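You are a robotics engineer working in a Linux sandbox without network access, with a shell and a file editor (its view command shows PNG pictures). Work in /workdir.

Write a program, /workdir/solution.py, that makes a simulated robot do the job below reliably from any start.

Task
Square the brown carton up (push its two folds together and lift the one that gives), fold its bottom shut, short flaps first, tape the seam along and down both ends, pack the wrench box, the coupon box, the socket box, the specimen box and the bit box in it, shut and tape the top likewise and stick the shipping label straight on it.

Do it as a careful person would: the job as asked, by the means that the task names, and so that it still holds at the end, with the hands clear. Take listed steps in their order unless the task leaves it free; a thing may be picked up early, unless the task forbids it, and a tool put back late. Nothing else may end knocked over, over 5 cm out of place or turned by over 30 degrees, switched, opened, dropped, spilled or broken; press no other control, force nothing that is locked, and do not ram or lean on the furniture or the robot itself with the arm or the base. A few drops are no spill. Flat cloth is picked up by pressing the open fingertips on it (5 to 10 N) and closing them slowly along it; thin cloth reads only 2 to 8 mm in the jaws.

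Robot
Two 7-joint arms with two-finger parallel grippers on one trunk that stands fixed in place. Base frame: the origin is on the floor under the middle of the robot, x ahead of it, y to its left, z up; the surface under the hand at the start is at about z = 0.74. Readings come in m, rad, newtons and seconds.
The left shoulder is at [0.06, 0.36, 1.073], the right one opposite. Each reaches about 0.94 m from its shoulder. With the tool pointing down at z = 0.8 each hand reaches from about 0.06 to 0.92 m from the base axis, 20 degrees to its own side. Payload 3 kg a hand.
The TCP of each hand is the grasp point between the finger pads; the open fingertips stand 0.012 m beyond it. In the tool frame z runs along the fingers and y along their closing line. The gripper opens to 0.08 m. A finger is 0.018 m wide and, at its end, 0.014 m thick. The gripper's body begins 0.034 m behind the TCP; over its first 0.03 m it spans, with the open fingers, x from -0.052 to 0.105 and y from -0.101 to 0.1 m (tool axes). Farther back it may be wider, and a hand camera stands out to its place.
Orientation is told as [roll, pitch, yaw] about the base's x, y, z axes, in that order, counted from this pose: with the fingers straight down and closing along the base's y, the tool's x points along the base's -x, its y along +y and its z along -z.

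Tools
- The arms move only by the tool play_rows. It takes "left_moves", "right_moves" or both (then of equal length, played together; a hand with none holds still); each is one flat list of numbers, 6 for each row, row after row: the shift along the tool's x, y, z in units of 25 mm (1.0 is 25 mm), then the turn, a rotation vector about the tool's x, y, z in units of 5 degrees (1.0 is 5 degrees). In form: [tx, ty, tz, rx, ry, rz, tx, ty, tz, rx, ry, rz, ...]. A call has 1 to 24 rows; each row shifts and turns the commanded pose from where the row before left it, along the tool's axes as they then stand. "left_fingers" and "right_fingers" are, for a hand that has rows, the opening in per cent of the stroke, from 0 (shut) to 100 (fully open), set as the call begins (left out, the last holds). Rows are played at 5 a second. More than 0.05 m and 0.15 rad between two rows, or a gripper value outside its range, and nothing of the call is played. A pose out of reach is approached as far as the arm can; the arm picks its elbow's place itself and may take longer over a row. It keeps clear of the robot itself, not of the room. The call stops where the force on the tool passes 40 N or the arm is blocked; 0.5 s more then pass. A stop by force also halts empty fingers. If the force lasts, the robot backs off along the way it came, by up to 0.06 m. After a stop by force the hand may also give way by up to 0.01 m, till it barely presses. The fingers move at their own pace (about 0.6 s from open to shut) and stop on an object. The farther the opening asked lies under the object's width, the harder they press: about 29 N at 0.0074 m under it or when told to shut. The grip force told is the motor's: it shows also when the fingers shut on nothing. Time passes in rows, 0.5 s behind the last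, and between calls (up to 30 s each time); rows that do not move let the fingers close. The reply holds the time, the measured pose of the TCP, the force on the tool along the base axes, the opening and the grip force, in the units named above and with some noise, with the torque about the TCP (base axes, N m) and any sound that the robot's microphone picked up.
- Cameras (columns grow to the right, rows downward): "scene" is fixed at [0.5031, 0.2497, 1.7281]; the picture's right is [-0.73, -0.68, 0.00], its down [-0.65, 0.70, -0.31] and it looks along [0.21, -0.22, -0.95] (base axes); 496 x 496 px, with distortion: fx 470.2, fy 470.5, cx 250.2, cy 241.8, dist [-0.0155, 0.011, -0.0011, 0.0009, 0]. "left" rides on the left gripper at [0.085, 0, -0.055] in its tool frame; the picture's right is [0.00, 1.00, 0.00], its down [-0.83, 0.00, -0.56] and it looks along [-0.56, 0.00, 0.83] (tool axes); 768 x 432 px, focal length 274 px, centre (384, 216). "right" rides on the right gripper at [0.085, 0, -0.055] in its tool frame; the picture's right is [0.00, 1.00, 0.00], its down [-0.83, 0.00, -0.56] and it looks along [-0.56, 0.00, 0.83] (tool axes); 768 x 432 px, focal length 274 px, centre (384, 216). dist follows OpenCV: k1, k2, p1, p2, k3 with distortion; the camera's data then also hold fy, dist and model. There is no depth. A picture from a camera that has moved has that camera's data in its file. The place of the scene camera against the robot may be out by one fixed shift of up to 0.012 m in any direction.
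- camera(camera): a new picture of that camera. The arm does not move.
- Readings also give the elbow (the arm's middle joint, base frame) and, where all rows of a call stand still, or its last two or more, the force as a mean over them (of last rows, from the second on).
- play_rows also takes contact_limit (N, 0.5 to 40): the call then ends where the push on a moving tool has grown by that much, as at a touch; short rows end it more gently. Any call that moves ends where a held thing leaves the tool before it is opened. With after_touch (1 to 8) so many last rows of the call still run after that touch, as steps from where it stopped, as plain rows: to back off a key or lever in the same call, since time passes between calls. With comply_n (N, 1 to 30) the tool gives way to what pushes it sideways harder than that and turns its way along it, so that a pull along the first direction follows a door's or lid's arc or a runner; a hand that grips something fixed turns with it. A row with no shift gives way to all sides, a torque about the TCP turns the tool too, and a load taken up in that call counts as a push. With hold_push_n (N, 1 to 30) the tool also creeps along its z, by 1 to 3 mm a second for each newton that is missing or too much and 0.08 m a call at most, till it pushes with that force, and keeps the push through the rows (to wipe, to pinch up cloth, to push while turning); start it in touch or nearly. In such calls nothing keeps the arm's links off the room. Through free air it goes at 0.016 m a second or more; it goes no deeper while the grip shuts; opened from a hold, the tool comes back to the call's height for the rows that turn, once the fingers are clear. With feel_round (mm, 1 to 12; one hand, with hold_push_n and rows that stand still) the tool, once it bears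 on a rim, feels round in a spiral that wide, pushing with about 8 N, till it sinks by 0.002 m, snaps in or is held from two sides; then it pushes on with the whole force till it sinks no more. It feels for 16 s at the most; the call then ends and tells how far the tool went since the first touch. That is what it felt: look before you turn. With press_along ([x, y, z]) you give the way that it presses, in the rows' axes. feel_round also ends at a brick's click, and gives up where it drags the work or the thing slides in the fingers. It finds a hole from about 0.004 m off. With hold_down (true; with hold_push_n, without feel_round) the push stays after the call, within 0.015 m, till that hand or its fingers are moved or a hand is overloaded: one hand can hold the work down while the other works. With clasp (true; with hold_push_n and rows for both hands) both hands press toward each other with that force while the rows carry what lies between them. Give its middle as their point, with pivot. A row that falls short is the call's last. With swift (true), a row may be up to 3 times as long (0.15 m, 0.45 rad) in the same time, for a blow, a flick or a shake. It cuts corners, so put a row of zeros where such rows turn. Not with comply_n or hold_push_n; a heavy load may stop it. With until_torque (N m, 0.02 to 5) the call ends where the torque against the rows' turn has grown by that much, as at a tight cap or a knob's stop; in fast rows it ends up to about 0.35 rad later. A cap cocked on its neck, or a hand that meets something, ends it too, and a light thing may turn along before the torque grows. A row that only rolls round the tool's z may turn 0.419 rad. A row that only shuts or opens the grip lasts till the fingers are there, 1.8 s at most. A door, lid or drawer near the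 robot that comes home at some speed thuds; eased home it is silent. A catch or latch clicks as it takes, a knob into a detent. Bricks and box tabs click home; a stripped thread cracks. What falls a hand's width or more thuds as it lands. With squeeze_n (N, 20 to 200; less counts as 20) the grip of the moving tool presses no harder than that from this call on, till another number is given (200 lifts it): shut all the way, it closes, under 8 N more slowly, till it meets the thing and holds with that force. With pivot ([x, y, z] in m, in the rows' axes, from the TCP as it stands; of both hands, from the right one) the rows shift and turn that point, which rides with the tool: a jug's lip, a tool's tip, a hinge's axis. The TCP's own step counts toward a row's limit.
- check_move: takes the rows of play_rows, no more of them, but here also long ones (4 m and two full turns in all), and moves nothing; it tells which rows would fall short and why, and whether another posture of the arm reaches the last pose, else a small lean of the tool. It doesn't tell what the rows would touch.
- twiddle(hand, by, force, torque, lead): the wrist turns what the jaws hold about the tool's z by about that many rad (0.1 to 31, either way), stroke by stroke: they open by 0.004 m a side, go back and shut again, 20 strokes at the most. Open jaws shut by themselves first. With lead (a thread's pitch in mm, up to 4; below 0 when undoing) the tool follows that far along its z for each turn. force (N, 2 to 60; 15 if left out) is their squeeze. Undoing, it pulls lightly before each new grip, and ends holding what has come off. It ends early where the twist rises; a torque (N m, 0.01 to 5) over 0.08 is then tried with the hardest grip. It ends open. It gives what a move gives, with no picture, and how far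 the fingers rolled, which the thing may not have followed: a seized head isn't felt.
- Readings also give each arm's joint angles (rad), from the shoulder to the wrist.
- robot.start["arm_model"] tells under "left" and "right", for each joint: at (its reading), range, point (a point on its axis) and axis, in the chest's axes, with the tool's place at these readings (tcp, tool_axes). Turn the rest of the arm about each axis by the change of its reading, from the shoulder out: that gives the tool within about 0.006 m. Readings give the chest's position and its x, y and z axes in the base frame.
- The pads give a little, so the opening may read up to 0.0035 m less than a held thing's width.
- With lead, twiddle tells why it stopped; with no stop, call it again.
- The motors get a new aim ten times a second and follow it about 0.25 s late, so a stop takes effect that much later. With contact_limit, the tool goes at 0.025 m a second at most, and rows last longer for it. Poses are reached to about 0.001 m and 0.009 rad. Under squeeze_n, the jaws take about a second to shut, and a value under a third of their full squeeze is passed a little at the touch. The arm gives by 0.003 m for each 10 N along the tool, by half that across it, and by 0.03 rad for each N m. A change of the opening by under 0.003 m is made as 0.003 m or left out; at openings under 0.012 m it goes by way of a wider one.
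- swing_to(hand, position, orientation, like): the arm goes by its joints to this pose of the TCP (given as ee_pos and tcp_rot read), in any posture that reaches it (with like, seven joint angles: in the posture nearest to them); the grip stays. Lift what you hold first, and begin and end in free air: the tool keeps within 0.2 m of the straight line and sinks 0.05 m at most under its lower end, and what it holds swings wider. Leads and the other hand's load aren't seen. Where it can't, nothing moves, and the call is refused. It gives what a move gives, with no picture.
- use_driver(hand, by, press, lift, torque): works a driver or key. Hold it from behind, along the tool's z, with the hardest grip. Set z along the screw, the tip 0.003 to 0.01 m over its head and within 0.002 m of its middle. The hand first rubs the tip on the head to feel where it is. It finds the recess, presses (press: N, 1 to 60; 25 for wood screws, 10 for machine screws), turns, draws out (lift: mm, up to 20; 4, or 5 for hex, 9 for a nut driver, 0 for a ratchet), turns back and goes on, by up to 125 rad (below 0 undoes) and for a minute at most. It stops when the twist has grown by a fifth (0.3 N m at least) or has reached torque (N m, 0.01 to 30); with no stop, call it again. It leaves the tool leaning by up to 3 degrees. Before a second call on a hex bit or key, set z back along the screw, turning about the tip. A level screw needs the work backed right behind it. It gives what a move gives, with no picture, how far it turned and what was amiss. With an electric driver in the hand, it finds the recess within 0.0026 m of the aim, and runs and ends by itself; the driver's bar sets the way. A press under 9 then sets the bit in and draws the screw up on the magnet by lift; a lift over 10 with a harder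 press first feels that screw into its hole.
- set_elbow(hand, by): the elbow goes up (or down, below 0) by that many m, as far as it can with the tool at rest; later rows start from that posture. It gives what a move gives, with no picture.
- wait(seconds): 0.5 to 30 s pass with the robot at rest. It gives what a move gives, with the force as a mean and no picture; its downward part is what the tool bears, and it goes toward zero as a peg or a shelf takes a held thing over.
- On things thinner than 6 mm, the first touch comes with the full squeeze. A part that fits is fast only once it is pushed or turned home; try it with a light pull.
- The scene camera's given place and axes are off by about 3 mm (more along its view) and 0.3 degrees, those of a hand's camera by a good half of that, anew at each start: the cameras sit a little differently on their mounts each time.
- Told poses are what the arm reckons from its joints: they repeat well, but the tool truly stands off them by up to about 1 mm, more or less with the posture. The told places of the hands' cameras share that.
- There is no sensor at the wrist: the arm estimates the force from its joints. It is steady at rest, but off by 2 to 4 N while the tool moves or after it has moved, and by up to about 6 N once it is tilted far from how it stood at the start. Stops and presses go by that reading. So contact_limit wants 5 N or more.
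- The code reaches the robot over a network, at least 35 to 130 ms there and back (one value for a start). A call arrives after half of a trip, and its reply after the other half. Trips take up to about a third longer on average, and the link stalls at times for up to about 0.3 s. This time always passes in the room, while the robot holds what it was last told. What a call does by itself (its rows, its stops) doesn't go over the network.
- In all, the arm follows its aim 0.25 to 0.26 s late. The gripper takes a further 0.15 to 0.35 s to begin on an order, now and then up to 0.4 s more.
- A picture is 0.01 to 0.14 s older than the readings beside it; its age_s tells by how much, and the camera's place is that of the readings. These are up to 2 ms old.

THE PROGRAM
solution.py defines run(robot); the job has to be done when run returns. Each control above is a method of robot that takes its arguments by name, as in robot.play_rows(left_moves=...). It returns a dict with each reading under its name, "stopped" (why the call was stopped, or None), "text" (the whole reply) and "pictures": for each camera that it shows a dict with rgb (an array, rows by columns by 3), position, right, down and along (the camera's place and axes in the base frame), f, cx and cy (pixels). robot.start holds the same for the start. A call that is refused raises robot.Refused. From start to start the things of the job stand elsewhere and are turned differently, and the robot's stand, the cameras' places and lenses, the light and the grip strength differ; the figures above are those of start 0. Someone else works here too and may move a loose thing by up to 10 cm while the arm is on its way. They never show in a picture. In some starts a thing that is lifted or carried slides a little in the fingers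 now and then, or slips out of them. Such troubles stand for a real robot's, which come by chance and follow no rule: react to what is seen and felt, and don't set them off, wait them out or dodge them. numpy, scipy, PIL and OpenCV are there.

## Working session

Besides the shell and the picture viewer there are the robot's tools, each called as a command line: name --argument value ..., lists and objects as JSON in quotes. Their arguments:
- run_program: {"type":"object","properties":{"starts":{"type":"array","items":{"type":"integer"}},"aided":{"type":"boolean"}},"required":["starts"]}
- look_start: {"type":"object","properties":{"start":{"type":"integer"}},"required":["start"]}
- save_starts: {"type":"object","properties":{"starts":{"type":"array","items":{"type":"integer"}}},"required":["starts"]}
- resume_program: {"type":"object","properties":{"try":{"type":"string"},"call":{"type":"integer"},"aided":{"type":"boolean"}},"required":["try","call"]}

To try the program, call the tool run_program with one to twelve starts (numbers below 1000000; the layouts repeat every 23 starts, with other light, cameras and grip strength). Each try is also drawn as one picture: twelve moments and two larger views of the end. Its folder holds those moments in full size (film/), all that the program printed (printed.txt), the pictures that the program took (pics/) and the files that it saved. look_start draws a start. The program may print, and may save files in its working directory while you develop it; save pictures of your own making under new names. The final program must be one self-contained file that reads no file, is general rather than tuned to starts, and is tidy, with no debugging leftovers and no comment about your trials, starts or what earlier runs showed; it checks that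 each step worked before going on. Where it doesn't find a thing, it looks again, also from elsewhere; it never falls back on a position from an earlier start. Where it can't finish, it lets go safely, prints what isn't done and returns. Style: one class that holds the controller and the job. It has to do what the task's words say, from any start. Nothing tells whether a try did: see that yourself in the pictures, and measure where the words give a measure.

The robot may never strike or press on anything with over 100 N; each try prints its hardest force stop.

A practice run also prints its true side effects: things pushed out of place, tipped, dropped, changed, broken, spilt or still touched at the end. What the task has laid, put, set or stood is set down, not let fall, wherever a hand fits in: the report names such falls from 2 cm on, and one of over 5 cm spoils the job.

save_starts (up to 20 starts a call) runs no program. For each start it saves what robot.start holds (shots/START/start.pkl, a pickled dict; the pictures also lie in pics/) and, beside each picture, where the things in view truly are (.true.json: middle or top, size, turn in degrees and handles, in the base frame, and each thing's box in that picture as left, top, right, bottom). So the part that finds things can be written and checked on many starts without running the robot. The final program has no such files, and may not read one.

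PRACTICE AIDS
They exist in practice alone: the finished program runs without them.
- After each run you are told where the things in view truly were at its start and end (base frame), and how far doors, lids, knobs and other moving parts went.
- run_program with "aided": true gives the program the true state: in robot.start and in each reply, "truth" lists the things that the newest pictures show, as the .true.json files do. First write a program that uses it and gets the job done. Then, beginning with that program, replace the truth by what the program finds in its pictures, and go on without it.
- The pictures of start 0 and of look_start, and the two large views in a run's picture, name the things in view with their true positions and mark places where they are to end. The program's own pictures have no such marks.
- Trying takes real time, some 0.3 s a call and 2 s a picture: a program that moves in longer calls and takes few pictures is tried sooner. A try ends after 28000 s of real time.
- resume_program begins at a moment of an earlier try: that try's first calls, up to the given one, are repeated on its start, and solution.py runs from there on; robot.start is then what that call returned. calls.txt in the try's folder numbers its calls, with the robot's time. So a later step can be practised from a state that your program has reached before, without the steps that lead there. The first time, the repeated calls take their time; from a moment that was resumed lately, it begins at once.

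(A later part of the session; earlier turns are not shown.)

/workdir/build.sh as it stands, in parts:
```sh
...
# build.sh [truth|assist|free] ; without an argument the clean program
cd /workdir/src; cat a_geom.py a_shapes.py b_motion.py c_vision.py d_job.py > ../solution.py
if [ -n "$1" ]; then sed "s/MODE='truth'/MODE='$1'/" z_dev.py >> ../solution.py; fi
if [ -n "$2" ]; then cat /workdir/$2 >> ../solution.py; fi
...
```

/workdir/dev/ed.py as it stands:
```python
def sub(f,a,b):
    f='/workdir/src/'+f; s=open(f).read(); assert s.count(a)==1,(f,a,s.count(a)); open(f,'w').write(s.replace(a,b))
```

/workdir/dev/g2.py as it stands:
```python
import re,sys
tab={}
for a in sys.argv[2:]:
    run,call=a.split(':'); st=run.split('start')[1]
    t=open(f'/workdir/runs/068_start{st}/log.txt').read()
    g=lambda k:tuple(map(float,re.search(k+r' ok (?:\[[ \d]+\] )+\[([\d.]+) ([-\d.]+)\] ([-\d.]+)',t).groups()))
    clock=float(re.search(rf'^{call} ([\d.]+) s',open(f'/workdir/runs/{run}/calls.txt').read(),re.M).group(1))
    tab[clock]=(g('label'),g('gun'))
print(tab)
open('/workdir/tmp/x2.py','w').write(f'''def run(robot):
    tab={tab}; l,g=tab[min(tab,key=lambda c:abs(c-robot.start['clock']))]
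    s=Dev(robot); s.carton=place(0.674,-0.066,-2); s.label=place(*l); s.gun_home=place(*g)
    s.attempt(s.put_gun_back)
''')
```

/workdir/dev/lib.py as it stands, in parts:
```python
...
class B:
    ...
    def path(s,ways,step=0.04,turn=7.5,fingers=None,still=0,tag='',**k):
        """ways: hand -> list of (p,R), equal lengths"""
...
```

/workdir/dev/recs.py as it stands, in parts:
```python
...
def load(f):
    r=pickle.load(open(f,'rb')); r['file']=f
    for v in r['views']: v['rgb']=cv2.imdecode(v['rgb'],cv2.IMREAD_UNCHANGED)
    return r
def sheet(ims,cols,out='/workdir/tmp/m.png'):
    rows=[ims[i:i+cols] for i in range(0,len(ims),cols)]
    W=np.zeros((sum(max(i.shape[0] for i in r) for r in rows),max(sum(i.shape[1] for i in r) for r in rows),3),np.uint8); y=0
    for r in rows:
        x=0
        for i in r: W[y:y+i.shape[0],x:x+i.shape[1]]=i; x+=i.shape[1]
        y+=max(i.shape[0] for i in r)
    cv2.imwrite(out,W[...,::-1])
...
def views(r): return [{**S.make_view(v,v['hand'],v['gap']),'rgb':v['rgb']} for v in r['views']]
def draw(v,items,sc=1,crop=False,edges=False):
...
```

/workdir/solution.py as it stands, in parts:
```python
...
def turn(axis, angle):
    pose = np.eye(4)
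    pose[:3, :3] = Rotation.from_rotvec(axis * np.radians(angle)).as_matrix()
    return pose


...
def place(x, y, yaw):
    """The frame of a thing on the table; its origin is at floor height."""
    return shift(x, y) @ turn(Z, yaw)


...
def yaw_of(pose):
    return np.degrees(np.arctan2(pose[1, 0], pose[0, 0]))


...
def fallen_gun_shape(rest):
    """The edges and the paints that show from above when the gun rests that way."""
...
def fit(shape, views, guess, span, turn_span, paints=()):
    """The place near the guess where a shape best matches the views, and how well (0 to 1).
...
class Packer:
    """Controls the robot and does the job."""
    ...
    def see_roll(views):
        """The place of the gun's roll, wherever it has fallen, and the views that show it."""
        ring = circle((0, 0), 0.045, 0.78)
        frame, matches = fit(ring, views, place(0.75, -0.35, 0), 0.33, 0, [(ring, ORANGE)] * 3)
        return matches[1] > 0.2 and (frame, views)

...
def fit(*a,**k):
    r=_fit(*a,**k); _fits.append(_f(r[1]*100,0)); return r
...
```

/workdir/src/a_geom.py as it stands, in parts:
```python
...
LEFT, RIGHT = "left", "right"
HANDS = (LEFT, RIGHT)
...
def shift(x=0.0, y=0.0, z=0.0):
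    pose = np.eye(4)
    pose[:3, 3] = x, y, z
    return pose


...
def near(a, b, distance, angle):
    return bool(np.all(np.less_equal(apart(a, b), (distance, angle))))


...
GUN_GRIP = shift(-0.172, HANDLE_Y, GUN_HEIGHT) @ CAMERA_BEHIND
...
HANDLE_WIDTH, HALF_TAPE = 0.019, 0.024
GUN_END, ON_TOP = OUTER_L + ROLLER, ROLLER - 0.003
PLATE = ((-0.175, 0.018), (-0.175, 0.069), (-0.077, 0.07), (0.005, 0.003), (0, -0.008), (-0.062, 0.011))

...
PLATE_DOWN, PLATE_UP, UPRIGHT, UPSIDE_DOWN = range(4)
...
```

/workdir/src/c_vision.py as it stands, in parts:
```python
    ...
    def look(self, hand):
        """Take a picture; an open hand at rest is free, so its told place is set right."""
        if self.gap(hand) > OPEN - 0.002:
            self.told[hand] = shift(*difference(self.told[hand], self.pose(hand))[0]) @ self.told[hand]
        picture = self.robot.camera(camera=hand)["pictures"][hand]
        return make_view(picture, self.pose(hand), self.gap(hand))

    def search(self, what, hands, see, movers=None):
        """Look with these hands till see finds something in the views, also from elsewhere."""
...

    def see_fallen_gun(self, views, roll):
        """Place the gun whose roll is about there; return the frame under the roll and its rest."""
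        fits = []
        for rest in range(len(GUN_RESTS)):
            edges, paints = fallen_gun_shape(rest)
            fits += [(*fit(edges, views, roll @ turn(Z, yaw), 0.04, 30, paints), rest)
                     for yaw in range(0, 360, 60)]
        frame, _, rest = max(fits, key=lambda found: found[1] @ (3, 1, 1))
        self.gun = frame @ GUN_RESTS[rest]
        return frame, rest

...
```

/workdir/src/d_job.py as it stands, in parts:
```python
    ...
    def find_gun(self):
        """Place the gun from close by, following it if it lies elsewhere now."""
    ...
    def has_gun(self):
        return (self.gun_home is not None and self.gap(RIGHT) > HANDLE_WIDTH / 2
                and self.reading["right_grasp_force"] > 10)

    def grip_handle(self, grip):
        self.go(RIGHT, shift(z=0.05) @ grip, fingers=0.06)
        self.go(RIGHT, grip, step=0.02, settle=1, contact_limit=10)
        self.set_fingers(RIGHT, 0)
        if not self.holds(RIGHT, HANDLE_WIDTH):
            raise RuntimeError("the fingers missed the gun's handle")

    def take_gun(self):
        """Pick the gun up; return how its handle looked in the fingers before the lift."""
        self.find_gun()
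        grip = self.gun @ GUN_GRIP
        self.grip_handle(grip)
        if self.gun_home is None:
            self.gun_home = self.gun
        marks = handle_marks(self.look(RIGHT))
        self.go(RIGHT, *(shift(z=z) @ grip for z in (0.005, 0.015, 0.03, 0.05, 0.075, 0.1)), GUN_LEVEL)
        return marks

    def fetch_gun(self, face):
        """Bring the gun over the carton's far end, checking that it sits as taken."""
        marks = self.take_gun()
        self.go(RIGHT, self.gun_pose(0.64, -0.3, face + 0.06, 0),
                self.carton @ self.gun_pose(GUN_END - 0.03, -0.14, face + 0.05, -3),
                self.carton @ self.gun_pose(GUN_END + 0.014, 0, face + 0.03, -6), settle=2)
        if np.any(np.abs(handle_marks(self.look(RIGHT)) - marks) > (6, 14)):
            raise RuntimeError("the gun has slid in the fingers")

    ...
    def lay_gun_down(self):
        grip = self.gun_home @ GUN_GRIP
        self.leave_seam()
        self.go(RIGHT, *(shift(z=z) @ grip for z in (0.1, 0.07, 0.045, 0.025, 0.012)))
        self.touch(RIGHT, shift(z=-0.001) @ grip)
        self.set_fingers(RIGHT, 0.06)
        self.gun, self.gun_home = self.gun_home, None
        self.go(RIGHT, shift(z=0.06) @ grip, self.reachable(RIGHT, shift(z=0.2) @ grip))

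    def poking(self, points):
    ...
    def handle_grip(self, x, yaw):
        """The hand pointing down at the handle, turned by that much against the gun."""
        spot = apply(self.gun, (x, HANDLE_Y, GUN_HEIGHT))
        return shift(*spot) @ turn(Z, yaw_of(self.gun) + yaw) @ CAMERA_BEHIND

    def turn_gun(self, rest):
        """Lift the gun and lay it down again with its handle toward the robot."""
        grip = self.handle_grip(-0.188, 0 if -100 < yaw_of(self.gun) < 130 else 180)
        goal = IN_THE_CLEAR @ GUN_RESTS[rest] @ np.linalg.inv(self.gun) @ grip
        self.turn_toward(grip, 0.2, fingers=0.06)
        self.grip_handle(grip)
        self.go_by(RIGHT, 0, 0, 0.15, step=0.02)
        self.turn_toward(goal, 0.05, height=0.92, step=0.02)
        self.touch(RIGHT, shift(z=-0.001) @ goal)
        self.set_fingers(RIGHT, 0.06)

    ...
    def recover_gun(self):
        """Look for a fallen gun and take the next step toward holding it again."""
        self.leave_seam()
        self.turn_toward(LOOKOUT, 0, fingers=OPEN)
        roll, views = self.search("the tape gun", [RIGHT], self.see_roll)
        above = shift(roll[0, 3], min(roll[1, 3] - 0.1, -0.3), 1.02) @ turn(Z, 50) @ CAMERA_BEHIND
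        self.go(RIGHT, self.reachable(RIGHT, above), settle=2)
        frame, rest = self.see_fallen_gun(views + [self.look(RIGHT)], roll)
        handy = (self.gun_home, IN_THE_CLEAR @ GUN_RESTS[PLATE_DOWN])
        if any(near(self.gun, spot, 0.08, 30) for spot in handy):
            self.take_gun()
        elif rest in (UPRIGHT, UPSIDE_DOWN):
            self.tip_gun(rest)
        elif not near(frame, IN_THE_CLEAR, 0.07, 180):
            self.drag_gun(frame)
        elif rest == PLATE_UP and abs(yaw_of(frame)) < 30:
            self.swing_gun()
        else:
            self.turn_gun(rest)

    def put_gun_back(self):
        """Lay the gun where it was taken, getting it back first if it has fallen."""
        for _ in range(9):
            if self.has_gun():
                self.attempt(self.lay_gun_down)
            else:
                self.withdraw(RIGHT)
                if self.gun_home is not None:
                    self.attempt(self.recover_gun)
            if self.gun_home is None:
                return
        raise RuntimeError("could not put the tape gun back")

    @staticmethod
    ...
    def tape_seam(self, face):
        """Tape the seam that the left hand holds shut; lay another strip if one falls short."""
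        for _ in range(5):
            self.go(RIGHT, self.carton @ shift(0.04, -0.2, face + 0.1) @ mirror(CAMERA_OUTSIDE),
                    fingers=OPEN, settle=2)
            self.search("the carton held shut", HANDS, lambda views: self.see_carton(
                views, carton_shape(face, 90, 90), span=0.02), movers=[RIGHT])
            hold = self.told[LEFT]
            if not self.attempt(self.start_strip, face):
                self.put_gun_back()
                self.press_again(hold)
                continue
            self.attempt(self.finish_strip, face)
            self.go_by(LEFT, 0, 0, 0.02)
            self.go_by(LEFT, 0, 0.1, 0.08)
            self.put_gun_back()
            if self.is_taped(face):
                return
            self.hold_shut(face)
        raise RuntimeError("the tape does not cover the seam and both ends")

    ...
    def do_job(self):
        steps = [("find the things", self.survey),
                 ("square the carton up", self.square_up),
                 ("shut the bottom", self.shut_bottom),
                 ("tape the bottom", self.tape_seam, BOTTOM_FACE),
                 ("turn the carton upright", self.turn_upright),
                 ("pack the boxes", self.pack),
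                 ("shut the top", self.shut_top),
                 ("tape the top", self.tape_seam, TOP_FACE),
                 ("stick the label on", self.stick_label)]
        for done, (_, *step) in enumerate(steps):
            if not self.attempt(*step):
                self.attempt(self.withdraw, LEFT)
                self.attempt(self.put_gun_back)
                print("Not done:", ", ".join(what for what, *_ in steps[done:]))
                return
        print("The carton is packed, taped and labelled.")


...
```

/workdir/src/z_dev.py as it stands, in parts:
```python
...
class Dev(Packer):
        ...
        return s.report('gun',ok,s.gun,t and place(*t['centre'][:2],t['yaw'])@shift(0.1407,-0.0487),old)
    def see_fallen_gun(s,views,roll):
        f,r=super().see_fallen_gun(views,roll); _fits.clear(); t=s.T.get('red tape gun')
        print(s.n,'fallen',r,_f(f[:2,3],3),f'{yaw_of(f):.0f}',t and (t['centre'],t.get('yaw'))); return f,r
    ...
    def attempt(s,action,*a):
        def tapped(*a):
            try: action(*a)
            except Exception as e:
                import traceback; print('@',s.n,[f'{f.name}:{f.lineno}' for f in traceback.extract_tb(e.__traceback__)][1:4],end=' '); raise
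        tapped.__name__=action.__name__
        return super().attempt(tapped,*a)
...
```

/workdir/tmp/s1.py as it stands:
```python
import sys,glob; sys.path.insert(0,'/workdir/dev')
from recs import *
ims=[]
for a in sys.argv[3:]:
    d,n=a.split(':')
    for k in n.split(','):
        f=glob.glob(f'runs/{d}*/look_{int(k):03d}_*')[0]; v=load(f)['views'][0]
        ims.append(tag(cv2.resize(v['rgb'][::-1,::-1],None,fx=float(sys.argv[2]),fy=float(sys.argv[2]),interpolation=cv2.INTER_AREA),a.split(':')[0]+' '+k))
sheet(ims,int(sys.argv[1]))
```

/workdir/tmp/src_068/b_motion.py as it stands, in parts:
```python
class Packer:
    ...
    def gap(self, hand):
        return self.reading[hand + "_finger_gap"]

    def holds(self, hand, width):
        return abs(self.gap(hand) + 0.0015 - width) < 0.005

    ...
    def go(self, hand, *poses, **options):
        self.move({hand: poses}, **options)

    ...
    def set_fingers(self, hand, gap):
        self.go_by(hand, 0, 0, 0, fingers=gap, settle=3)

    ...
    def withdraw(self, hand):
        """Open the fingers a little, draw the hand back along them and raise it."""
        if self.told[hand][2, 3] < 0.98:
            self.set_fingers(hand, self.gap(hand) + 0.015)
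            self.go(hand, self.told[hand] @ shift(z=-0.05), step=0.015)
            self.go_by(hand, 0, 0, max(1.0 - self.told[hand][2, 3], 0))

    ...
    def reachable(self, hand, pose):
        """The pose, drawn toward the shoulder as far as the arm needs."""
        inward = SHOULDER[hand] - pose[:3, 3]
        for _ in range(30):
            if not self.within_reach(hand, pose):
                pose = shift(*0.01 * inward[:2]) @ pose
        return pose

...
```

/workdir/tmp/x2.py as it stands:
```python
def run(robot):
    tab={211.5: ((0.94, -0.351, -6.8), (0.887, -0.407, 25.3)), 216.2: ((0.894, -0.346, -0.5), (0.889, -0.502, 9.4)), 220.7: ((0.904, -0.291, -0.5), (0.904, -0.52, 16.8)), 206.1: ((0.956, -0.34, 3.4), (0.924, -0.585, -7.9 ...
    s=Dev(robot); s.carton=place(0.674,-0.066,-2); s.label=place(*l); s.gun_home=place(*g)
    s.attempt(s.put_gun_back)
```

resume_program --try "068_start47" --call 308

```text
start 47: the program ran to its end; ended at 828 s after 31 calls; force stops 0; side effects: none; picture: runs/085_start47/film.png
truly, at the start (base frame, m): brown carton middle [0.737, -0.024, 0.742], turned -96.0 degrees; wrench box middle [0.685, 0.309, 0.751], turned -6.0 degrees; brown carton inside top [0.695, -0.02, 0.818], turned -96.0 degrees; coupon box middle [0.706, 0.167, 0.752], turned -84.0 degrees; socket box middle [0.604, 0.187, 0.756], turned -60.0 degrees; specimen box middle [0.796, 0.221, 0.755], turned -93.0 degrees; bit box middle [0.884, 0.154, 0.754], turned -110.0 degrees; shipping label middle [0.898, -0.281, 0.815], turned -98.0 degrees; brown carton back bottom flap middle [0.636, -0.164, 0.751], turned to 0.0 degrees (shut 90.0, open 0.0); brown carton right bottom flap middle [0.637, -0.195, 0.744],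 turned to -0.0 degrees (shut 90.0, open 0.0); brown carton front bottom flap middle [0.651, -0.015, 0.742], turned to 0.0 degrees (shut 90.0, open 0.0); brown carton back wall middle [0.722, -0.173, 0.751], turned to 178.0 degrees (shut 90.0, open 0.0); brown carton left bottom flap middle [0.658, 0.014, 0.748], turned to 0.0 degrees (shut 90.0, open 0.0); brown carton left wall middle [0.74, 0.006, 0.748], turned to 2.0 degrees (shut 90.0, open 0.0); brown carton back top flap middle [0.808, -0.182, 0.751], turned to 0.0 degrees (shut 90.0, open 0.0)
truly, at the end (base frame, m): brown carton middle [0.67, 0.014, 0.79], turned 1.0 degrees; wrench box middle [0.697, -0.092, 0.758], turned 1.0 degrees; brown carton inside top [0.672, -0.063, 0.748], turned 1.0 degrees; coupon box middle [0.627, -0.04, 0.759], turned -177.0 degrees; socket box middle [0.723, -0.043, 0.763], turned 3.0 degrees; specimen box middle [0.661, -0.092, 0.784], turned -179.0 degrees; bit box middle [0.71, -0.037, 0.793], turned 2.0 degrees; shipping label middle [0.898, -0.281, 0.815], turned -98.0 degrees; brown carton front top flap middle [0.671, -0.024, 0.838], turned to 90.3 degrees (shut 90.0, open 0.0); brown carton left top flap middle [0.604, -0.064, 0.834], turned to 90.0 degrees (shut 90.0, open 0.0); brown carton right top flap middle [0.742, -0.062, 0.834], turned to 90.0 degrees (shut 90.0, open 0.0); red tape gun middle [0.779, -0.486, 0.769], turned 2.0 degrees; brown carton back top flap middle [0.675, -0.102, 0.838], turned to 90.2 degrees (shut 90.0, open 0.0); brown carton front bottom flap middle [0.671, -0.024, 0.742], turned to 90.0 degrees (shut 90.0, open 0.0); brown carton left wall middle [0.566, -0.066, 0.79], turned to 89.0 degrees (shut 90.0, open 0.0); brown carton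 right wall middle [0.78, -0.061, 0.79], turned to 89.0 degrees (shut 90.0, open 0.0)
truly, parts that move: brown carton back bottom flap turns from 90 (shut) to 0 (open) degrees: 0 at the start, -2.2 to 90.4 on the way, 90 at the end; brown carton right bottom flap turns from 90 (shut) to 0 (open) degrees: -0 at the start, -0 to 151 on the way, 89.7 at the end; brown carton front bottom flap turns from 90 (shut) to 0 (open) degrees: 0 at the start, 0 to 90.4 on the way, 90 at the end; brown carton back wall turns from 90 (shut) to 0 (open) degrees: 178 at the start, 45 to 178 on the way, 91 at the end; brown carton left bottom flap turns from 90 (shut) to 0 (open) degrees: 0 at the start, 0 to 153.6 on the way, 89.7 at the end; brown carton left wall turns from 90 (shut) to 0 (open) degrees: 2 at the start, 2 to 135 on the way, 89 at the end; brown carton back top flap turns from 90 (shut) to 0 (open) degrees: 0 at the start, -141.2 to 90.3 on the way, 90.2 at the end; brown carton left top flap turns from 90 (shut) to 0 (open) degrees: 0 at the start, 0 to 113.4 on the way, 90 at the end
G3; 8 fallen 2 [0.831 -0.528] 7 None
20 fallen 0 [0.804 -0.470] 14 None
m [70 151]
```

```bash
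cd /workdir; sed -n '19,24p' runs/081_start46/log.txt | cut -c1-130; cat > tmp/g5.py <<'E'
import sys,glob; sys.path.insert(0,'/workdir/dev')
from recs import *
from solution import *
ims=[]
for run,n,rest,f in (('081',18,1,place(0.656,-0.457,-109)),('081',16,1,place(0.656,-0.457,-109)),('082',5,2,place(0.899,-0.195,165)),('082',18,2,place(0.857,-0.22,95)),('082',29,2,place(0.85,-0.24,176)),('082',41,3,place(0.871,-0.269,-134))):
    v=views(load(glob.glob(f'runs/{run}*/look_{n:03d}*')[0]))[0]
    im=draw(v,[(fallen_gun_shape(rest)[0],f,(0,255,255))],2,True); k=400/max(im.shape); ims.append(cv2.resize(im,None,fx=k,fy=k,interpolation=cv2.INTER_AREA))
sheet(ims,3)
E
python3 tmp/g5.py
```

```text
19 turn_toward:1036 313s r e[-0.2 0.0 1.0] F[1 -0 1] g60.1/0 q[0.0 -0.0 -0.2 2.0 -0.0 1.2 -1.4]
20 turn_toward:1038 315s r e[0.0 0.2 2.0] F[-0 -0 0] g60.1/0 q[0.1 0.4 -0.2 1.8 0.1 1.0 -1.3]
21 grip_handle:970 316s r e[0.7 0.6 1.9] F[1 0 1] g60.1/0 q[0.1 0.7 -0.1 1.8 0.1 0.7 -1.3]
22 grip_handle:971 319s r e[0.2 1.1 1.7] F[1 1 2] g60.1/0 q[0.1 0.8 -0.1 1.8 0.1 0.6 -1.4]
23 grip_handle:972 321s r e[0.4 1.0 1.9] F[1 1 2] g39.6/24 q[0.1 0.8 -0.1 1.8 0.1 0.6 -1.4]
24 lay_gun_down:1010 323s r e[-3.4 34.0 37.9] F[0 0 -0] g0.0/18 q[0.1 0.7 -0.2 1.8 0.2 0.7 -1.1] stopped in row 4 (right hand): th
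```

View /workdir/tmp/m.png

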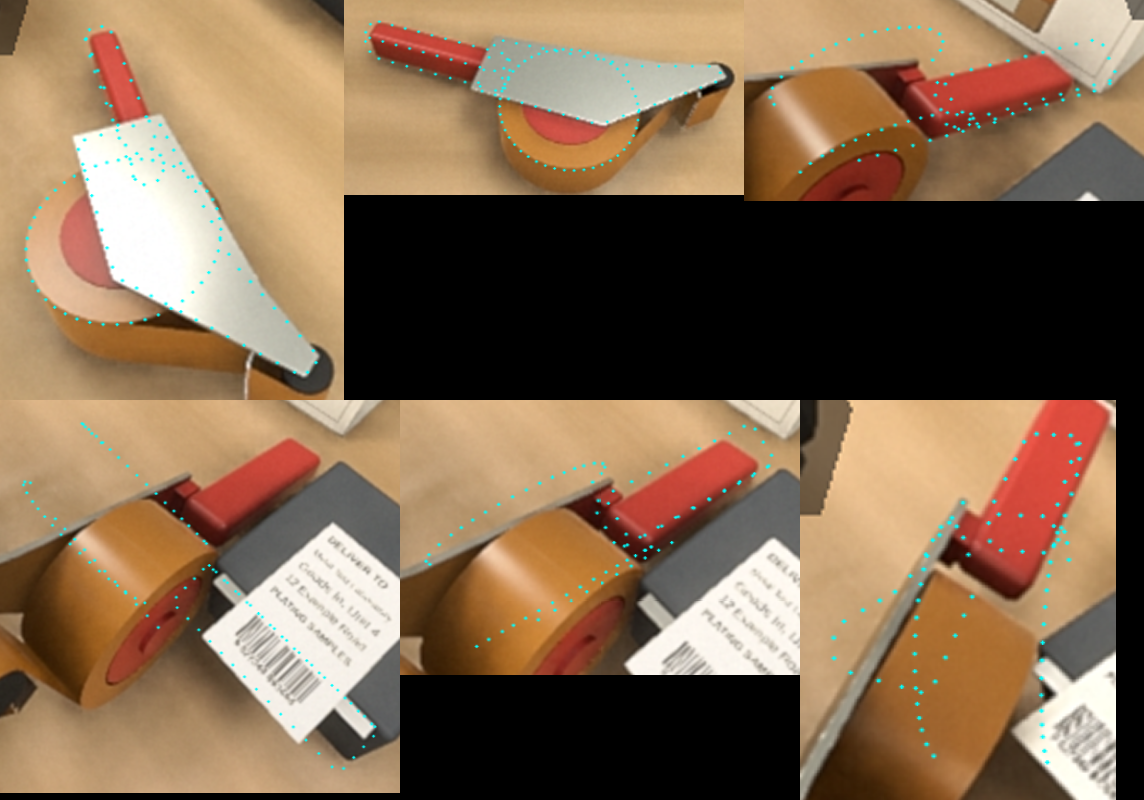

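```bash
cd /workdir; cat > tmp/g6.py <<'E'
import sys,glob,time; sys.path.insert(0,'/workdir/dev')
from recs import *
from solution import *
from multiprocessing import Pool
cases=[('082',3,5,3),('082',16,18,3),('082',27,29,3),('082',39,41,3),('078',3,5,3),('078',16,18,3),('078',29,31,0),('085',6,8,2),('085',18,20,0),('081',3,5,1),('083',3,5,0),('084',4,6,0)]
def one(c):
    cv2.setNumThreads(1)
    run,a,b,true=c
    V=[views(load(glob.glob(f'runs/{run}*/look_{n:03d}*')[0]))[0] for n in (a,b)]; t=time.time()
    g,_=Packer.see_roll(V[:1])
    res=[]
    for rest in range(4):
        e,p=fallen_gun_shape(rest); f,m=max((fit(e,V,g@turn(Z,y),0.04,30,p) for y in range(0,360,60)),key=lambda r:r[1]@(3,1,1)); res.append((f,m))
    sc=[m@(3,1,1) for f,m in res]; b=int(np.argmax(sc))
    print(c,g[:2,3].round(2),'best',b,res[true][0][:2,3].round(3),round(yaw_of(res[true][0])),*[(m*100).astype(int) for f,m in res],round(time.time()-t))
    out=[]
    for v in V:
        im=draw(v,[(fallen_gun_shape(true)[0],res[true][0],(0,255,255))],2,True); k=250/max(im.shape); out.append(cv2.resize(im,None,fx=k,fy=k,interpolation=cv2.INTER_AREA))
    return out
with Pool(4) as p: R=p.map(one,cases)
sheet([i for r in R[:6]+R[7:8] for i in r],6)
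E
nproc; python3 tmp/g6.py
```

```text
2
('082', 3, 5, 3) [ 0.94 -0.16] best 2 [ 0.899 -0.174] 143 [ 7 29 21] [ 6 36 33] [12 43 10] [ 6 34  1] 51
('078', 3, 5, 3) [ 0.76 -0.28] best 3 [ 0.776 -0.299] -131 [ 5 18 34] [ 6 43 14] [11 26 40] [ 7 39 51] 59
('085', 18, 20, 0) [ 0.81 -0.48] best 0 [ 0.804 -0.47 ] 14 [26 69 32] [ 9 73  2] [ 9 60 22] [ 6 47 12] 59
('082', 27, 29, 3) [ 0.89 -0.2 ] best 2 [ 0.85 -0.24] 176 [ 7 22 27] [ 5 30 37] [10 44 25] [ 5 36 13] 55
('078', 29, 31, 0) [ 0.76 -0.19] best 0 [ 0.748 -0.191] -169 [27 60 33] [ 6 58 22] [12 66  4] [10 67 13] 58
('083', 3, 5, 0) [ 0.81 -0.18] best 0 [ 0.808 -0.182] -135 [24 61 19] [11 45 17] [ 7 52 23] [ 5 56 26] 58
('082', 16, 18, 3) [ 0.9  -0.19] best 2 [ 0.852 -0.234] -180 [ 6 20 29] [ 5 31 37] [14  7 36] [ 5 30 11] 55
('078', 16, 18, 3) [ 0.78 -0.22] best 3 [ 0.76  -0.252] -172 [ 9 34 35] [ 7 42 30] [13 42 49] [19 63 44] 58
('081', 3, 5, 1) [ 0.74 -0.36] best 1 [ 0.768 -0.356] -112 [12 29 11] [17 49 37] [ 7  2 58] [ 9 51  0] 59
('082', 39, 41, 3) [ 0.83 -0.29] best 3 [ 0.87  -0.268] -134 [ 5 33 20] [ 4 53 26] [ 8 64 18] [ 6 74 27] 57
('085', 6, 8, 2) [ 0.87 -0.55] best 2 [ 0.83  -0.528] 7 [ 9 46 49] [ 5 55 35] [13 52 46] [ 6 54 25] 57
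('084', 4, 6, 0) [ 0.68 -0.2 ] best 0 [ 0.67 -0.2 ] -172 [26 57 25] [ 6 58 22] [14 67  7] [ 7 64 27] 59
```

View /workdir/tmp/m.png

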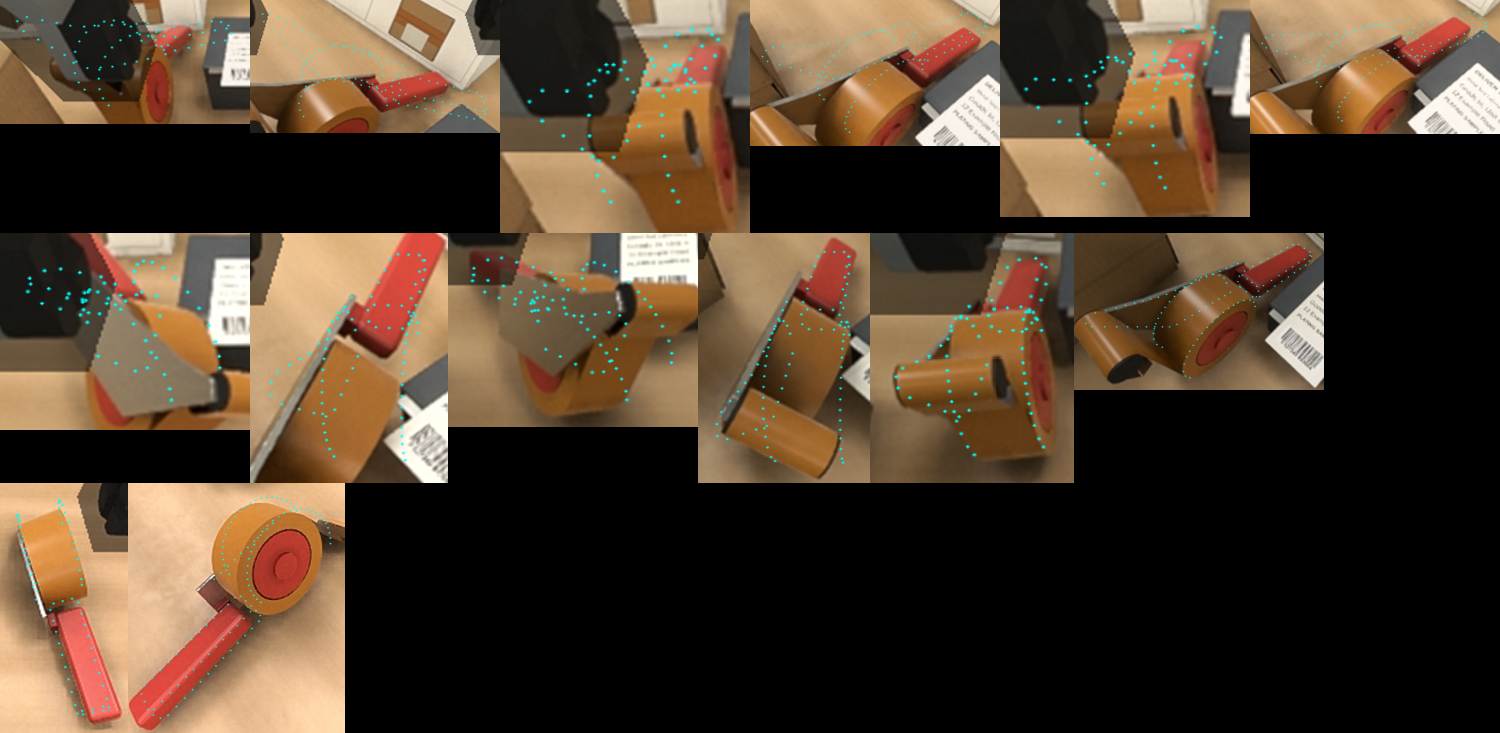

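```bash
cd /workdir; sed -i 's/Packer.see_roll(V\[:1\])/Packer.see_roll(V)/; s/Pool(4)/Pool(2)/' tmp/g6.py; python3 tmp/g6.py
```

```text
(no output)
```

```bash
cd /workdir; sed -i 's/,round(time.time()-t))/,round(time.time()-t),flush=True)/' tmp/g6.py; time python3 tmp/g6.py
```

```text
('082', 3, 5, 3) [ 0.85 -0.2 ] best 3 [ 0.854 -0.206] 176 [ 7 39 35] [ 7 43 19] [ 6 45 55] [22 66 37] 27
('082', 27, 29, 3) [ 0.83 -0.23] best 3 [ 0.826 -0.266] -172 [ 9 33 30] [ 8 45 16] [11 34 52] [19 58 48] 27
('082', 39, 41, 3) [ 0.84 -0.28] best 3 [ 0.871 -0.268] -134 [ 5 34 23] [ 5 73 23] [ 9 76 15] [ 6 73 27] 28
('082', 16, 18, 3) [ 0.83 -0.23] best 3 [ 0.826 -0.267] -172 [10 33 28] [ 8 45 16] [11 34 52] [19 57 50] 28
('078', 29, 31, 0) [ 0.76 -0.18] best 0 [ 0.748 -0.191] -169 [27 60 33] [ 6 59 22] [11 61 10] [10 67 13] 28
('078', 3, 5, 3) [ 0.76 -0.28] best 3 [ 0.776 -0.299] -131 [ 5 19 34] [ 6 43 14] [11 23 42] [ 7 39 51] 29
('085', 6, 8, 2) [ 0.84 -0.52] best 2 [ 0.818 -0.528] 8 [10 48 50] [ 5 55 35] [22 64 56] [ 8 59 29] 26
('078', 16, 18, 3) [ 0.78 -0.22] best 3 [ 0.76  -0.252] -172 [ 9 34 35] [ 7 42 28] [13 42 49] [19 63 44] 27
('083', 3, 5, 0) [ 0.78 -0.2 ] best 0 [ 0.808 -0.182] -135 [24 61 19] [ 7 61  9] [ 6 50 27] [ 5 56 25] 28
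('085', 18, 20, 0) [ 0.81 -0.47] best 0 [ 0.804 -0.47 ] 14 [26 69 32] [ 9 72  3] [ 8 57 24] [ 6 47 13] 29
('084', 4, 6, 0) [ 0.68 -0.18] best 0 [ 0.67 -0.2 ] -172 [26 57 25] [ 9 62 21] [14 67  7] [ 7 63 27] 29
('081', 3, 5, 1) [ 0.76 -0.38] best 1 [ 0.768 -0.356] -112 [ 6 23 31] [17 49 37] [ 7  2 58] [ 8 43  0] 31
real	2m59.271s
user	5m52.053s
sys	0m0.613s
```

```bash
cd /workdir; python3 - <<'E'
import sys,re; sys.path.insert(0,'dev')
from ed import sub
sub('a_geom.py','(-0.175, 0.018), (-0.175, 0.069)','(-0.178, 0.018), (-0.178, 0.069)')
sub('d_job.py','''        frame, rest = self.see_fallen_gun(views + [self.look(RIGHT)], roll)
''','''        frame, rest = self.see_fallen_gun(
            *self.search("the tape gun", [RIGHT], lambda more: self.see_roll(views + more)))
''')
sub('c_vision.py','def see_fallen_gun(self, views, roll):','def see_fallen_gun(self, roll, views):')
sub('z_dev.py','''def see_fallen_gun(s,views,roll):
        f,r=super().see_fallen_gun(views,roll)''','''def see_fallen_gun(s,*a):
        f,r=super().see_fallen_gun(*a)''')
sub('d_job.py','''            self.take_gun()
        elif rest in''','''            self.find_gun()
            self.take_gun()
        elif rest in''')
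sub('d_job.py','''        self.find_gun()
        grip = self.gun @ GUN_GRIP
        self.grip_handle(grip)
        if self.gun_home is None:
            self.gun_home = self.gun
''','''        grip = self.gun @ GUN_GRIP
        self.grip_handle(grip)
''')
sub('d_job.py','''        marks = self.take_gun()
''','''        self.gun_home = self.gun
        self.find_gun()
        self.gun_home = self.gun
        marks = self.take_gun()
''')
sub('d_job.py','''        if not self.holds(RIGHT, HANDLE_WIDTH):
            raise''','''        if not self.holds(RIGHT, HANDLE_WIDTH):
            self.set_fingers(RIGHT, 0.06)
            raise''')
sub('d_job.py','''        return (self.gun_home is not None and self.gap(RIGHT) > HANDLE_WIDTH / 2
                and self.reading["right_grasp_force"] > 10)
''','''        return self.gap(RIGHT) > HANDLE_WIDTH / 2 and self.reading["right_grasp_force"] > 8
''')
sub('d_job.py','''        self.gun, self.gun_home = self.gun_home, None
        self.go(RIGHT, shift(z=0.06) @ grip, self.reachable(RIGHT, shift(z=0.2) @ grip))
''','''        self.go(RIGHT, shift(z=0.06) @ grip)
        self.gun = self.gun_home
        self.find_gun()
        self.go(RIGHT, self.reachable(RIGHT, shift(z=0.2) @ grip))
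        if near(self.gun, self.gun_home, 0.04, 20):
            self.gun_home = None
''')
sub('d_job.py','''        for _ in range(9):
            if self.has_gun():
                self.attempt(self.lay_gun_down)
            else:
                self.withdraw(RIGHT)
                if self.gun_home is not None:
                    self.attempt(self.recover_gun)
            if self.gun_home is None:
                return
        raise RuntimeError("could not put the tape gun back")
''','''        for _ in range(8):
            if not self.has_gun():
                self.withdraw(RIGHT)
                self.attempt(self.recover_gun)
            if self.has_gun():
                self.attempt(self.lay_gun_down)
            if self.gun_home is None:
                return
        self.withdraw(RIGHT)
        raise RuntimeError("could not put the tape gun back")
''')
sub('d_job.py','''            if not self.attempt(self.start_strip, face):
''','''            if self.gun_home is not None or not self.attempt(self.start_strip, face):
''')
sub('d_job.py','''            self.put_gun_back()
            if self.is_taped''','''            self.attempt(self.put_gun_back)
            if self.is_taped''')
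sub('d_job.py','''        for done, (_, *step) in enumerate(steps):
            if not self.attempt(*step):
                self.attempt(self.withdraw, LEFT)
                self.attempt(self.put_gun_back)
                print("Not done:", ", ".join(what for what, *_ in steps[done:]))
                return
        print("The carton is packed, taped and labelled.")
''','''        while steps and self.attempt(*steps[0][1:]):
            del steps[0]
        for hand in HANDS:
            self.attempt(self.withdraw, hand)
        undone = [what for what, *_ in steps]
        if self.gun_home is not None:
            undone.append("put the tape gun back")
        print("Not done: " + ", ".join(undone) if undone else "The carton is packed, taped and labelled.")
''')
sub('d_job.py','''        grip = self.handle_grip(-0.188, 0 if''','''        grip = self.handle_grip(-0.202 if rest == PLATE_UP else -0.18, 0 if''')
E
python3 dev/g2.py 0 070_start46:93 073_start35:93; ./build.sh dev tmp/x2.py
```

```text
{211.5: ((0.94, -0.351, -6.8), (0.887, -0.407, 25.3)), 216.2: ((0.894, -0.346, -0.5), (0.889, -0.502, 9.4))}
```

resume_program --try "070_start46" --call 93

```text
start 46: the program ran to its end; ended at 415 s after 87 calls; force stops 0; side effects: sp carton back bottom is still touched; sp carton front bottom is still touched; picture: runs/086_start46/film.png
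truly, at the start (base frame, m): brown carton middle [0.681, -0.005, 0.742], turned -91.0 degrees; wrench box middle [0.759, 0.342, 0.751], turned -6.0 degrees; brown carton inside top [0.639, -0.004, 0.818], turned -91.0 degrees; coupon box middle [0.698, 0.168, 0.752], turned -103.0 degrees; socket box middle [0.621, 0.214, 0.756], turned -81.0 degrees; specimen box middle [0.769, 0.22, 0.755], turned -82.0 degrees; bit box middle [0.856, 0.149, 0.754], turned -96.0 degrees; shipping label middle [0.939, -0.351, 0.815], turned -96.0 degrees; brown carton back bottom flap middle [0.593, -0.154, 0.751], turned to 0.0 degrees (shut 90.0, open 0.0); brown carton back wall middle [0.679, -0.155, 0.751], turned to 178.0 degrees (shut 90.0, open 0.0); brown carton back top flap middle [0.766, -0.156, 0.751], turned to 0.0 degrees (shut 90.0, open 0.0); brown carton left bottom flap middle [0.599, 0.026, 0.748], turned to 0.0 degrees (shut 90.0, open 0.0); red tape gun middle [0.739, -0.422, 0.769], turned 26.0 degrees; brown carton front bottom flap middle [0.595, -0.004, 0.742], turned to 0.0 degrees (shut 90.0, open 0.0); brown carton left wall middle [0.682, 0.025, 0.748], turned to 2.0 degrees (shut 90.0, open 0.0); brown carton front top flap middle [0.768, -0.006, 0.742], turned to 0.0 degrees (shut 90.0, open 0.0)
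truly, at the end (base frame, m): brown carton middle [0.682, 0.012, 0.864], turned 178.0 degrees; wrench box middle [0.759, 0.342, 0.751], turned -6.0 degrees; brown carton inside top [0.68, -0.064, 0.906], turned 178.0 degrees; coupon box middle [0.698, 0.168, 0.752], turned -103.0 degrees; socket box middle [0.621, 0.214, 0.756], turned -81.0 degrees; specimen box middle [0.769, 0.22, 0.755], turned -82.0 degrees; bit box middle [0.856, 0.149, 0.754], turned -96.0 degrees; shipping label middle [0.939, -0.351, 0.815], turned -96.0 degrees; brown carton right bottom flap middle [0.608, -0.064, 0.907], turned to 91.4 degrees (shut 90.0, open 0.0); brown carton back bottom flap middle [0.673, -0.103, 0.915], turned to 85.3 degrees (shut 90.0, open 0.0); brown carton front bottom flap middle [0.681, -0.026, 0.915], turned to 85.3 degrees (shut 90.0, open 0.0); brown carton right wall middle [0.57, -0.062, 0.864], turned to 87.9 degrees (shut 90.0, open 0.0); brown carton back wall middle [0.672, -0.141, 0.864], turned to 92.1 degrees (shut 90.0, open 0.0); brown carton left bottom flap middle [0.746, -0.065, 0.907], turned to 92.3 degrees (shut 90.0, open 0.0); brown carton right top flap middle [0.57, -0.061, 0.781], turned to -0.0 degrees (shut 90.0, open 0.0); brown carton back top flap middle [0.672, -0.141, 0.778], turned to 1.0 degrees (shut 90.0, open 0.0)
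truly, parts that move: brown carton back bottom flap turns from 90 (shut) to 0 (open) degrees: 0 at the start, 0 to 89.1 on the way, 85.3 at the end; brown carton back wall turns from 90 (shut) to 0 (open) degrees: 178 at the start, 92.1 to 178 on the way, 92.1 at the end; brown carton back top flap turns from 90 (shut) to 0 (open) degrees: 0 at the start, 0 to 1.7 on the way, 1 at the end; brown carton left bottom flap turns from 90 (shut) to 0 (open) degrees: 0 at the start, 0 to 92.5 on the way, 92.3 at the end; brown carton front bottom flap turns from 90 (shut) to 0 (open) degrees: 0 at the start, 0 to 89 on the way, 85.3 at the end; brown carton left wall turns from 90 (shut) to 0 (open) degrees: 2 at the start, 2 to 2 on the way, 2 at the end; brown carton front top flap turns from 90 (shut) to 0 (open) degrees: 0 at the start, 0 to 0 on the way, 0 at the end; brown carton right bottom flap turns from 90 (shut) to 0 (open) degrees: 91.6 at the start, 91.4 to 91.6 on the way, 91.4 at the end
G0; 5 fallen 1 [0.767 -0.355] -112 None
9 touch:503 stopped in row 16 (right hand): the force on the tool changed by as much as was asked; the
18 fallen 1 [0.659 -0.453] -111 None
@ 42 ['recover_gun:1103', 'search:595'] Trouble in recover_gun: the tape gun is not to be seen
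@ 51 ['recover_gun:1103', 'search:595'] Trouble in recover_gun: the tape gun is not to be seen
@ 60 ['recover_gun:1103', 'search:595'] Trouble in recover_gun: the tape gun is not to be seen
@ 69 ['recover_gun:1103', 'search:595'] Trouble in recover_gun: the tape gun is not to be seen
@ 78 ['recover_gun:1103', 'search:595'] Trouble in recover_gun: the tape gun is not to be seen
@ 87 ['recover_gun:1103', 'search:595'] Trouble in recover_gun: the tape gun is not to be seen
@ 87 ['put_gun_back:1665', 'put_gun_back:1132'] Trouble in put_gun_back: could not put the tape gun back
```

resume_program --try "073_start35" --call 93

```text
start 35: the program ran to its end; ended at 605 s after 89 calls; force stops 0; side effects: sp carton back bottom is still touched; sp carton front bottom is still touched; picture: runs/087_start35/film.png
truly, at the start (base frame, m): brown carton middle [0.72, -0.01, 0.742], turned -90.0 degrees; wrench box middle [0.755, 0.295, 0.751], turned 1.0 degrees; brown carton inside top [0.678, -0.01, 0.818], turned -90.0 degrees; coupon box middle [0.71, 0.195, 0.752], turned -92.0 degrees; socket box middle [0.625, 0.195, 0.756], turned -87.0 degrees; specimen box middle [0.79, 0.195, 0.755], turned -86.0 degrees; bit box middle [0.87, 0.195, 0.754], turned -93.0 degrees; shipping label middle [0.893, -0.345, 0.815], turned -90.0 degrees; brown carton back bottom flap middle [0.634, -0.16, 0.751], turned to 0.0 degrees (shut 90.0, open 0.0); brown carton back wall middle [0.72, -0.16, 0.751], turned to 178.0 degrees (shut 90.0, open 0.0); brown carton back top flap middle [0.806, -0.16, 0.751], turned to 0.0 degrees (shut 90.0, open 0.0); brown carton front bottom flap middle [0.634, -0.01, 0.742], turned to 0.0 degrees (shut 90.0,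 open 0.0); brown carton left bottom flap middle [0.638, 0.02, 0.748], turned to 0.0 degrees (shut 90.0, open 0.0); brown carton left wall middle [0.72, 0.02, 0.748], turned to 2.0 degrees (shut 90.0, open 0.0); brown carton front top flap middle [0.806, -0.01, 0.742], turned to 0.0 degrees (shut 90.0, open 0.0); red tape gun middle [0.744, -0.476, 0.769], turned 10.0 degrees
truly, at the end (base frame, m): brown carton middle [0.68, 0.01, 0.864], turned 180.0 degrees; wrench box middle [0.755, 0.295, 0.751], turned 1.0 degrees; brown carton inside top [0.679, -0.067, 0.906], turned 180.0 degrees; coupon box middle [0.71, 0.195, 0.752], turned -92.0 degrees; socket box middle [0.625, 0.195, 0.756], turned -87.0 degrees; specimen box middle [0.79, 0.195, 0.755], turned -86.0 degrees; bit box middle [0.87, 0.195, 0.754], turned -93.0 degrees; shipping label middle [0.893, -0.345, 0.815], turned -90.0 degrees; brown carton right bottom flap middle [0.607, -0.068, 0.906], turned to 92.9 degrees (shut 90.0, open 0.0); brown carton right wall middle [0.569, -0.066, 0.864], turned to 87.6 degrees (shut 90.0, open 0.0); brown carton back bottom flap middle [0.673, -0.106, 0.912], turned to 89.6 degrees (shut 90.0, open 0.0); brown carton front bottom flap middle [0.68, -0.028, 0.912], turned to 89.8 degrees (shut 90.0, open 0.0); brown carton back wall middle [0.672, -0.144, 0.864], turned to 92.4 degrees (shut 90.0, open 0.0); brown carton left bottom flap middle [0.745, -0.066, 0.906], turned to 92.8 degrees (shut 90.0, open 0.0); brown carton right top flap middle [0.569, -0.066, 0.781], turned to -0.0 degrees (shut 90.0, open 0.0); brown carton left wall middle [0.783, -0.068, 0.864], turned to 87.6 degrees (shut 90.0, open 0.0)
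truly, parts that move: brown carton back bottom flap turns from 90 (shut) to 0 (open) degrees: 0 at the start, 0 to 90 on the way, 89.6 at the end; brown carton back wall turns from 90 (shut) to 0 (open) degrees: 178 at the start, 91.7 to 178 on the way, 92.4 at the end; brown carton back top flap turns from 90 (shut) to 0 (open) degrees: 0 at the start, 0 to 2.4 on the way, 1.4 at the end; brown carton front bottom flap turns from 90 (shut) to 0 (open) degrees: 0 at the start, 0 to 90.2 on the way, 89.8 at the end; brown carton left bottom flap turns from 90 (shut) to 0 (open) degrees: 0 at the start, 0 to 93.1 on the way, 92.8 at the end; brown carton left wall turns from 90 (shut) to 0 (open) degrees: 2 at the start, 2 to 88 on the way, 87.6 at the end; brown carton front top flap turns from 90 (shut) to 0 (open) degrees: 0 at the start, 0 to 0 on the way, 0 at the end; brown carton right bottom flap turns from 90 (shut) to 0 (open) degrees: 93.3 at the start, 92.9 to 93.3 on the way, 92.9 at the end
G0; 5 fallen 3 [0.854 -0.206] 176 None
17 fallen 0 [0.903 -0.072] 124 None
20 drag_gun:1060 right hand out of reach, approached as far as the arm can: row 2 (row 2: the arm would mee
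@ 20 ['recover_gun:1115', 'drag_gun:1060', 'go:487'] Trouble in recover_gun: the right hand fell short of its pose
28 fallen 0 [0.903 -0.073] 124 None
31 drag_gun:1060 right hand out of reach, approached as far as the arm can: row 2 (row 2: the arm would mee
@ 31 ['recover_gun:1115', 'drag_gun:1060', 'go:487'] Trouble in recover_gun: the right hand fell short of its pose
39 fallen 0 [0.904 -0.072] 124 None
42 drag_gun:1060 right hand out of reach, approached as far as the arm can: row 2 (row 2: the arm would mee
@ 42 ['recover_gun:1115', 'drag_gun:1060', 'go:487'] Trouble in recover_gun: the right hand fell short of its pose
50 fallen 0 [0.903 -0.071] 124 None
53 drag_gun:1060 right hand out of reach, approached as far as the arm can: row 2 (row 2: the arm would mee
@ 53 ['recover_gun:1115', 'drag_gun:1060', 'go:487'] Trouble in recover_gun: the right hand fell short of its pose
61 fallen 0 [0.903 -0.072] 124 None
64 drag_gun:1060 right hand out of reach, approached as far as the arm can: row 2 (row 2: the arm would mee
@ 64 ['recover_gun:1115', 'drag_gun:1060', 'go:487'] Trouble in recover_gun: the right hand fell short of its pose
72 fallen 0 [0.903 -0.072] 124 None
75 drag_gun:1060 right hand out of reach, approached as far as the arm can: row 2 (row 2: the arm would mee
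@ 75 ['recover_gun:1115', 'drag_gun:1060', 'go:487'] Trouble in recover_gun: the right hand fell short of its pose
83 fallen 0 [0.904 -0.072] 124 None
86 drag_gun:1060 right hand out of reach, approached as far as the arm can: row 2 (row 2: the arm would mee
@ 86 ['recover_gun:1115', 'drag_gun:1060', 'go:487'] Trouble in recover_gun: the right hand fell short of its pose
@ 89 ['put_gun_back:1665', 'put_gun_back:1132'] Trouble in put_gun_back: could not put the tape gun back
```

```bash
cd /workdir; sed -n '19,35p' runs/086_start46/log.txt | cut -c1-130; sed -n '20p' runs/087_start35/log.txt;  python3 tmp/s1.py 3 0.6 086:36,38,42 087:15,17
```

```text
19 turn_toward:1040 309s r e[0.0 0.9 0.1] F[-0 -0 0] g60.1/0 q[0.1 -0.0 -0.2 2.0 -0.0 1.2 -1.3]
20 turn_toward:1042 311s r e[0.3 0.1 0.4] F[1 -0 -0] g60.1/0 q[0.1 0.4 -0.2 1.7 0.1 1.0 -1.3]
21 grip_handle:969 312s r e[0.6 1.2 1.6] F[-1 2 0] g60.1/0 q[0.1 0.7 -0.1 1.8 0.1 0.7 -1.3]
22 grip_handle:970 315s r e[0.6 1.9 0.7] F[-0 0 2] g60.1/0 q[0.1 0.8 -0.1 1.7 0.1 0.6 -1.3]
23 grip_handle:971 317s r e[0.4 1.9 1.1] F[0 0 2] g22.0/24 q[0.1 0.8 -0.1 1.7 0.1 0.6 -1.3]
24 turn_gun:1077 319s r e[0.1 0.9 0.3] F[1 1 -3] g22.0/24 q[0.1 0.5 -0.1 1.8 0.1 0.9 -1.3]
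25 turn_toward:1040 324s r e[0.1 2.0 0.5] F[-1 -0 -4] g22.0/24 q[-0.2 0.2 0.0 2.2 -0.0 0.7 -3.3]
26 turn_toward:1042 326s r e[-0.1 1.6 0.5] F[-1 0 -0] g22.0/24 q[-0.2 0.3 0.0 2.4 0.0 0.4 -3.3]
27 touch:503 332s r e[0.2 2.4 1.5] F[-2 0 6] g22.0/24 q[-0.1 0.5 -0.0 2.4 -0.0 0.3 -3.3]
28 touch:503 333s r e[0.5 2.0 1.0] F[-3 1 5] g22.0/24 q[-0.1 0.5 -0.0 2.4 -0.0 0.3 -3.3]
29 turn_gun:1080 336s r e[0.7 2.0 1.3] F[-1 0 1] g60.1/0 q[-0.1 0.5 -0.0 2.4 -0.0 0.3 -3.2]
30 withdraw:518 338s r e[0.6 2.0 1.4] F[-1 0 1] g74.9/0 q[-0.1 0.5 -0.0 2.4 -0.0 0.3 -3.2]
31 withdraw:519 339s r e[0.3 1.5 -1.1] F[0 -0 0] g74.9/0 q[-0.2 0.3 0.0 2.4 -0.0 0.4 -3.3]
32 withdraw:520 341s r e[-0.4 1.1 -0.4] F[0 1 0] g74.9/0 q[-0.2 -0.1 0.0 2.3 0.0 0.9 -3.3]
33 turn_toward:1040 346s r e[-0.6 0.8 -0.3] F[1 0 0] g79.9/0 q[-0.2 -0.0 0.1 2.0 0.0 1.2 -0.7]
34 turn_toward:1040 347s r e[-0.3 0.3 -0.6] F[0 2 0] g79.9/0 q[-0.2 -0.0 0.1 2.0 0.0 1.2 -0.1]
35 turn_toward:1042 349s r e[-0.1 0.5 -0.9] F[0 -0 0] g79.9/0 q[-0.2 -0.1 0.1 2.2 0.0 1.1 -0.1]
20 drag_gun:1060 318s r e[-2.0 0.6 145.1] F[1 3 -0] g20.3/0 q[-0.1 1.1 0.7 1.1 -1.2 0.4 1.1] right hand out of reach, approached as far as the arm can: row 2 (row 2: the arm would meet the other arm; short by 0.028 m and 0.0 rad)
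```

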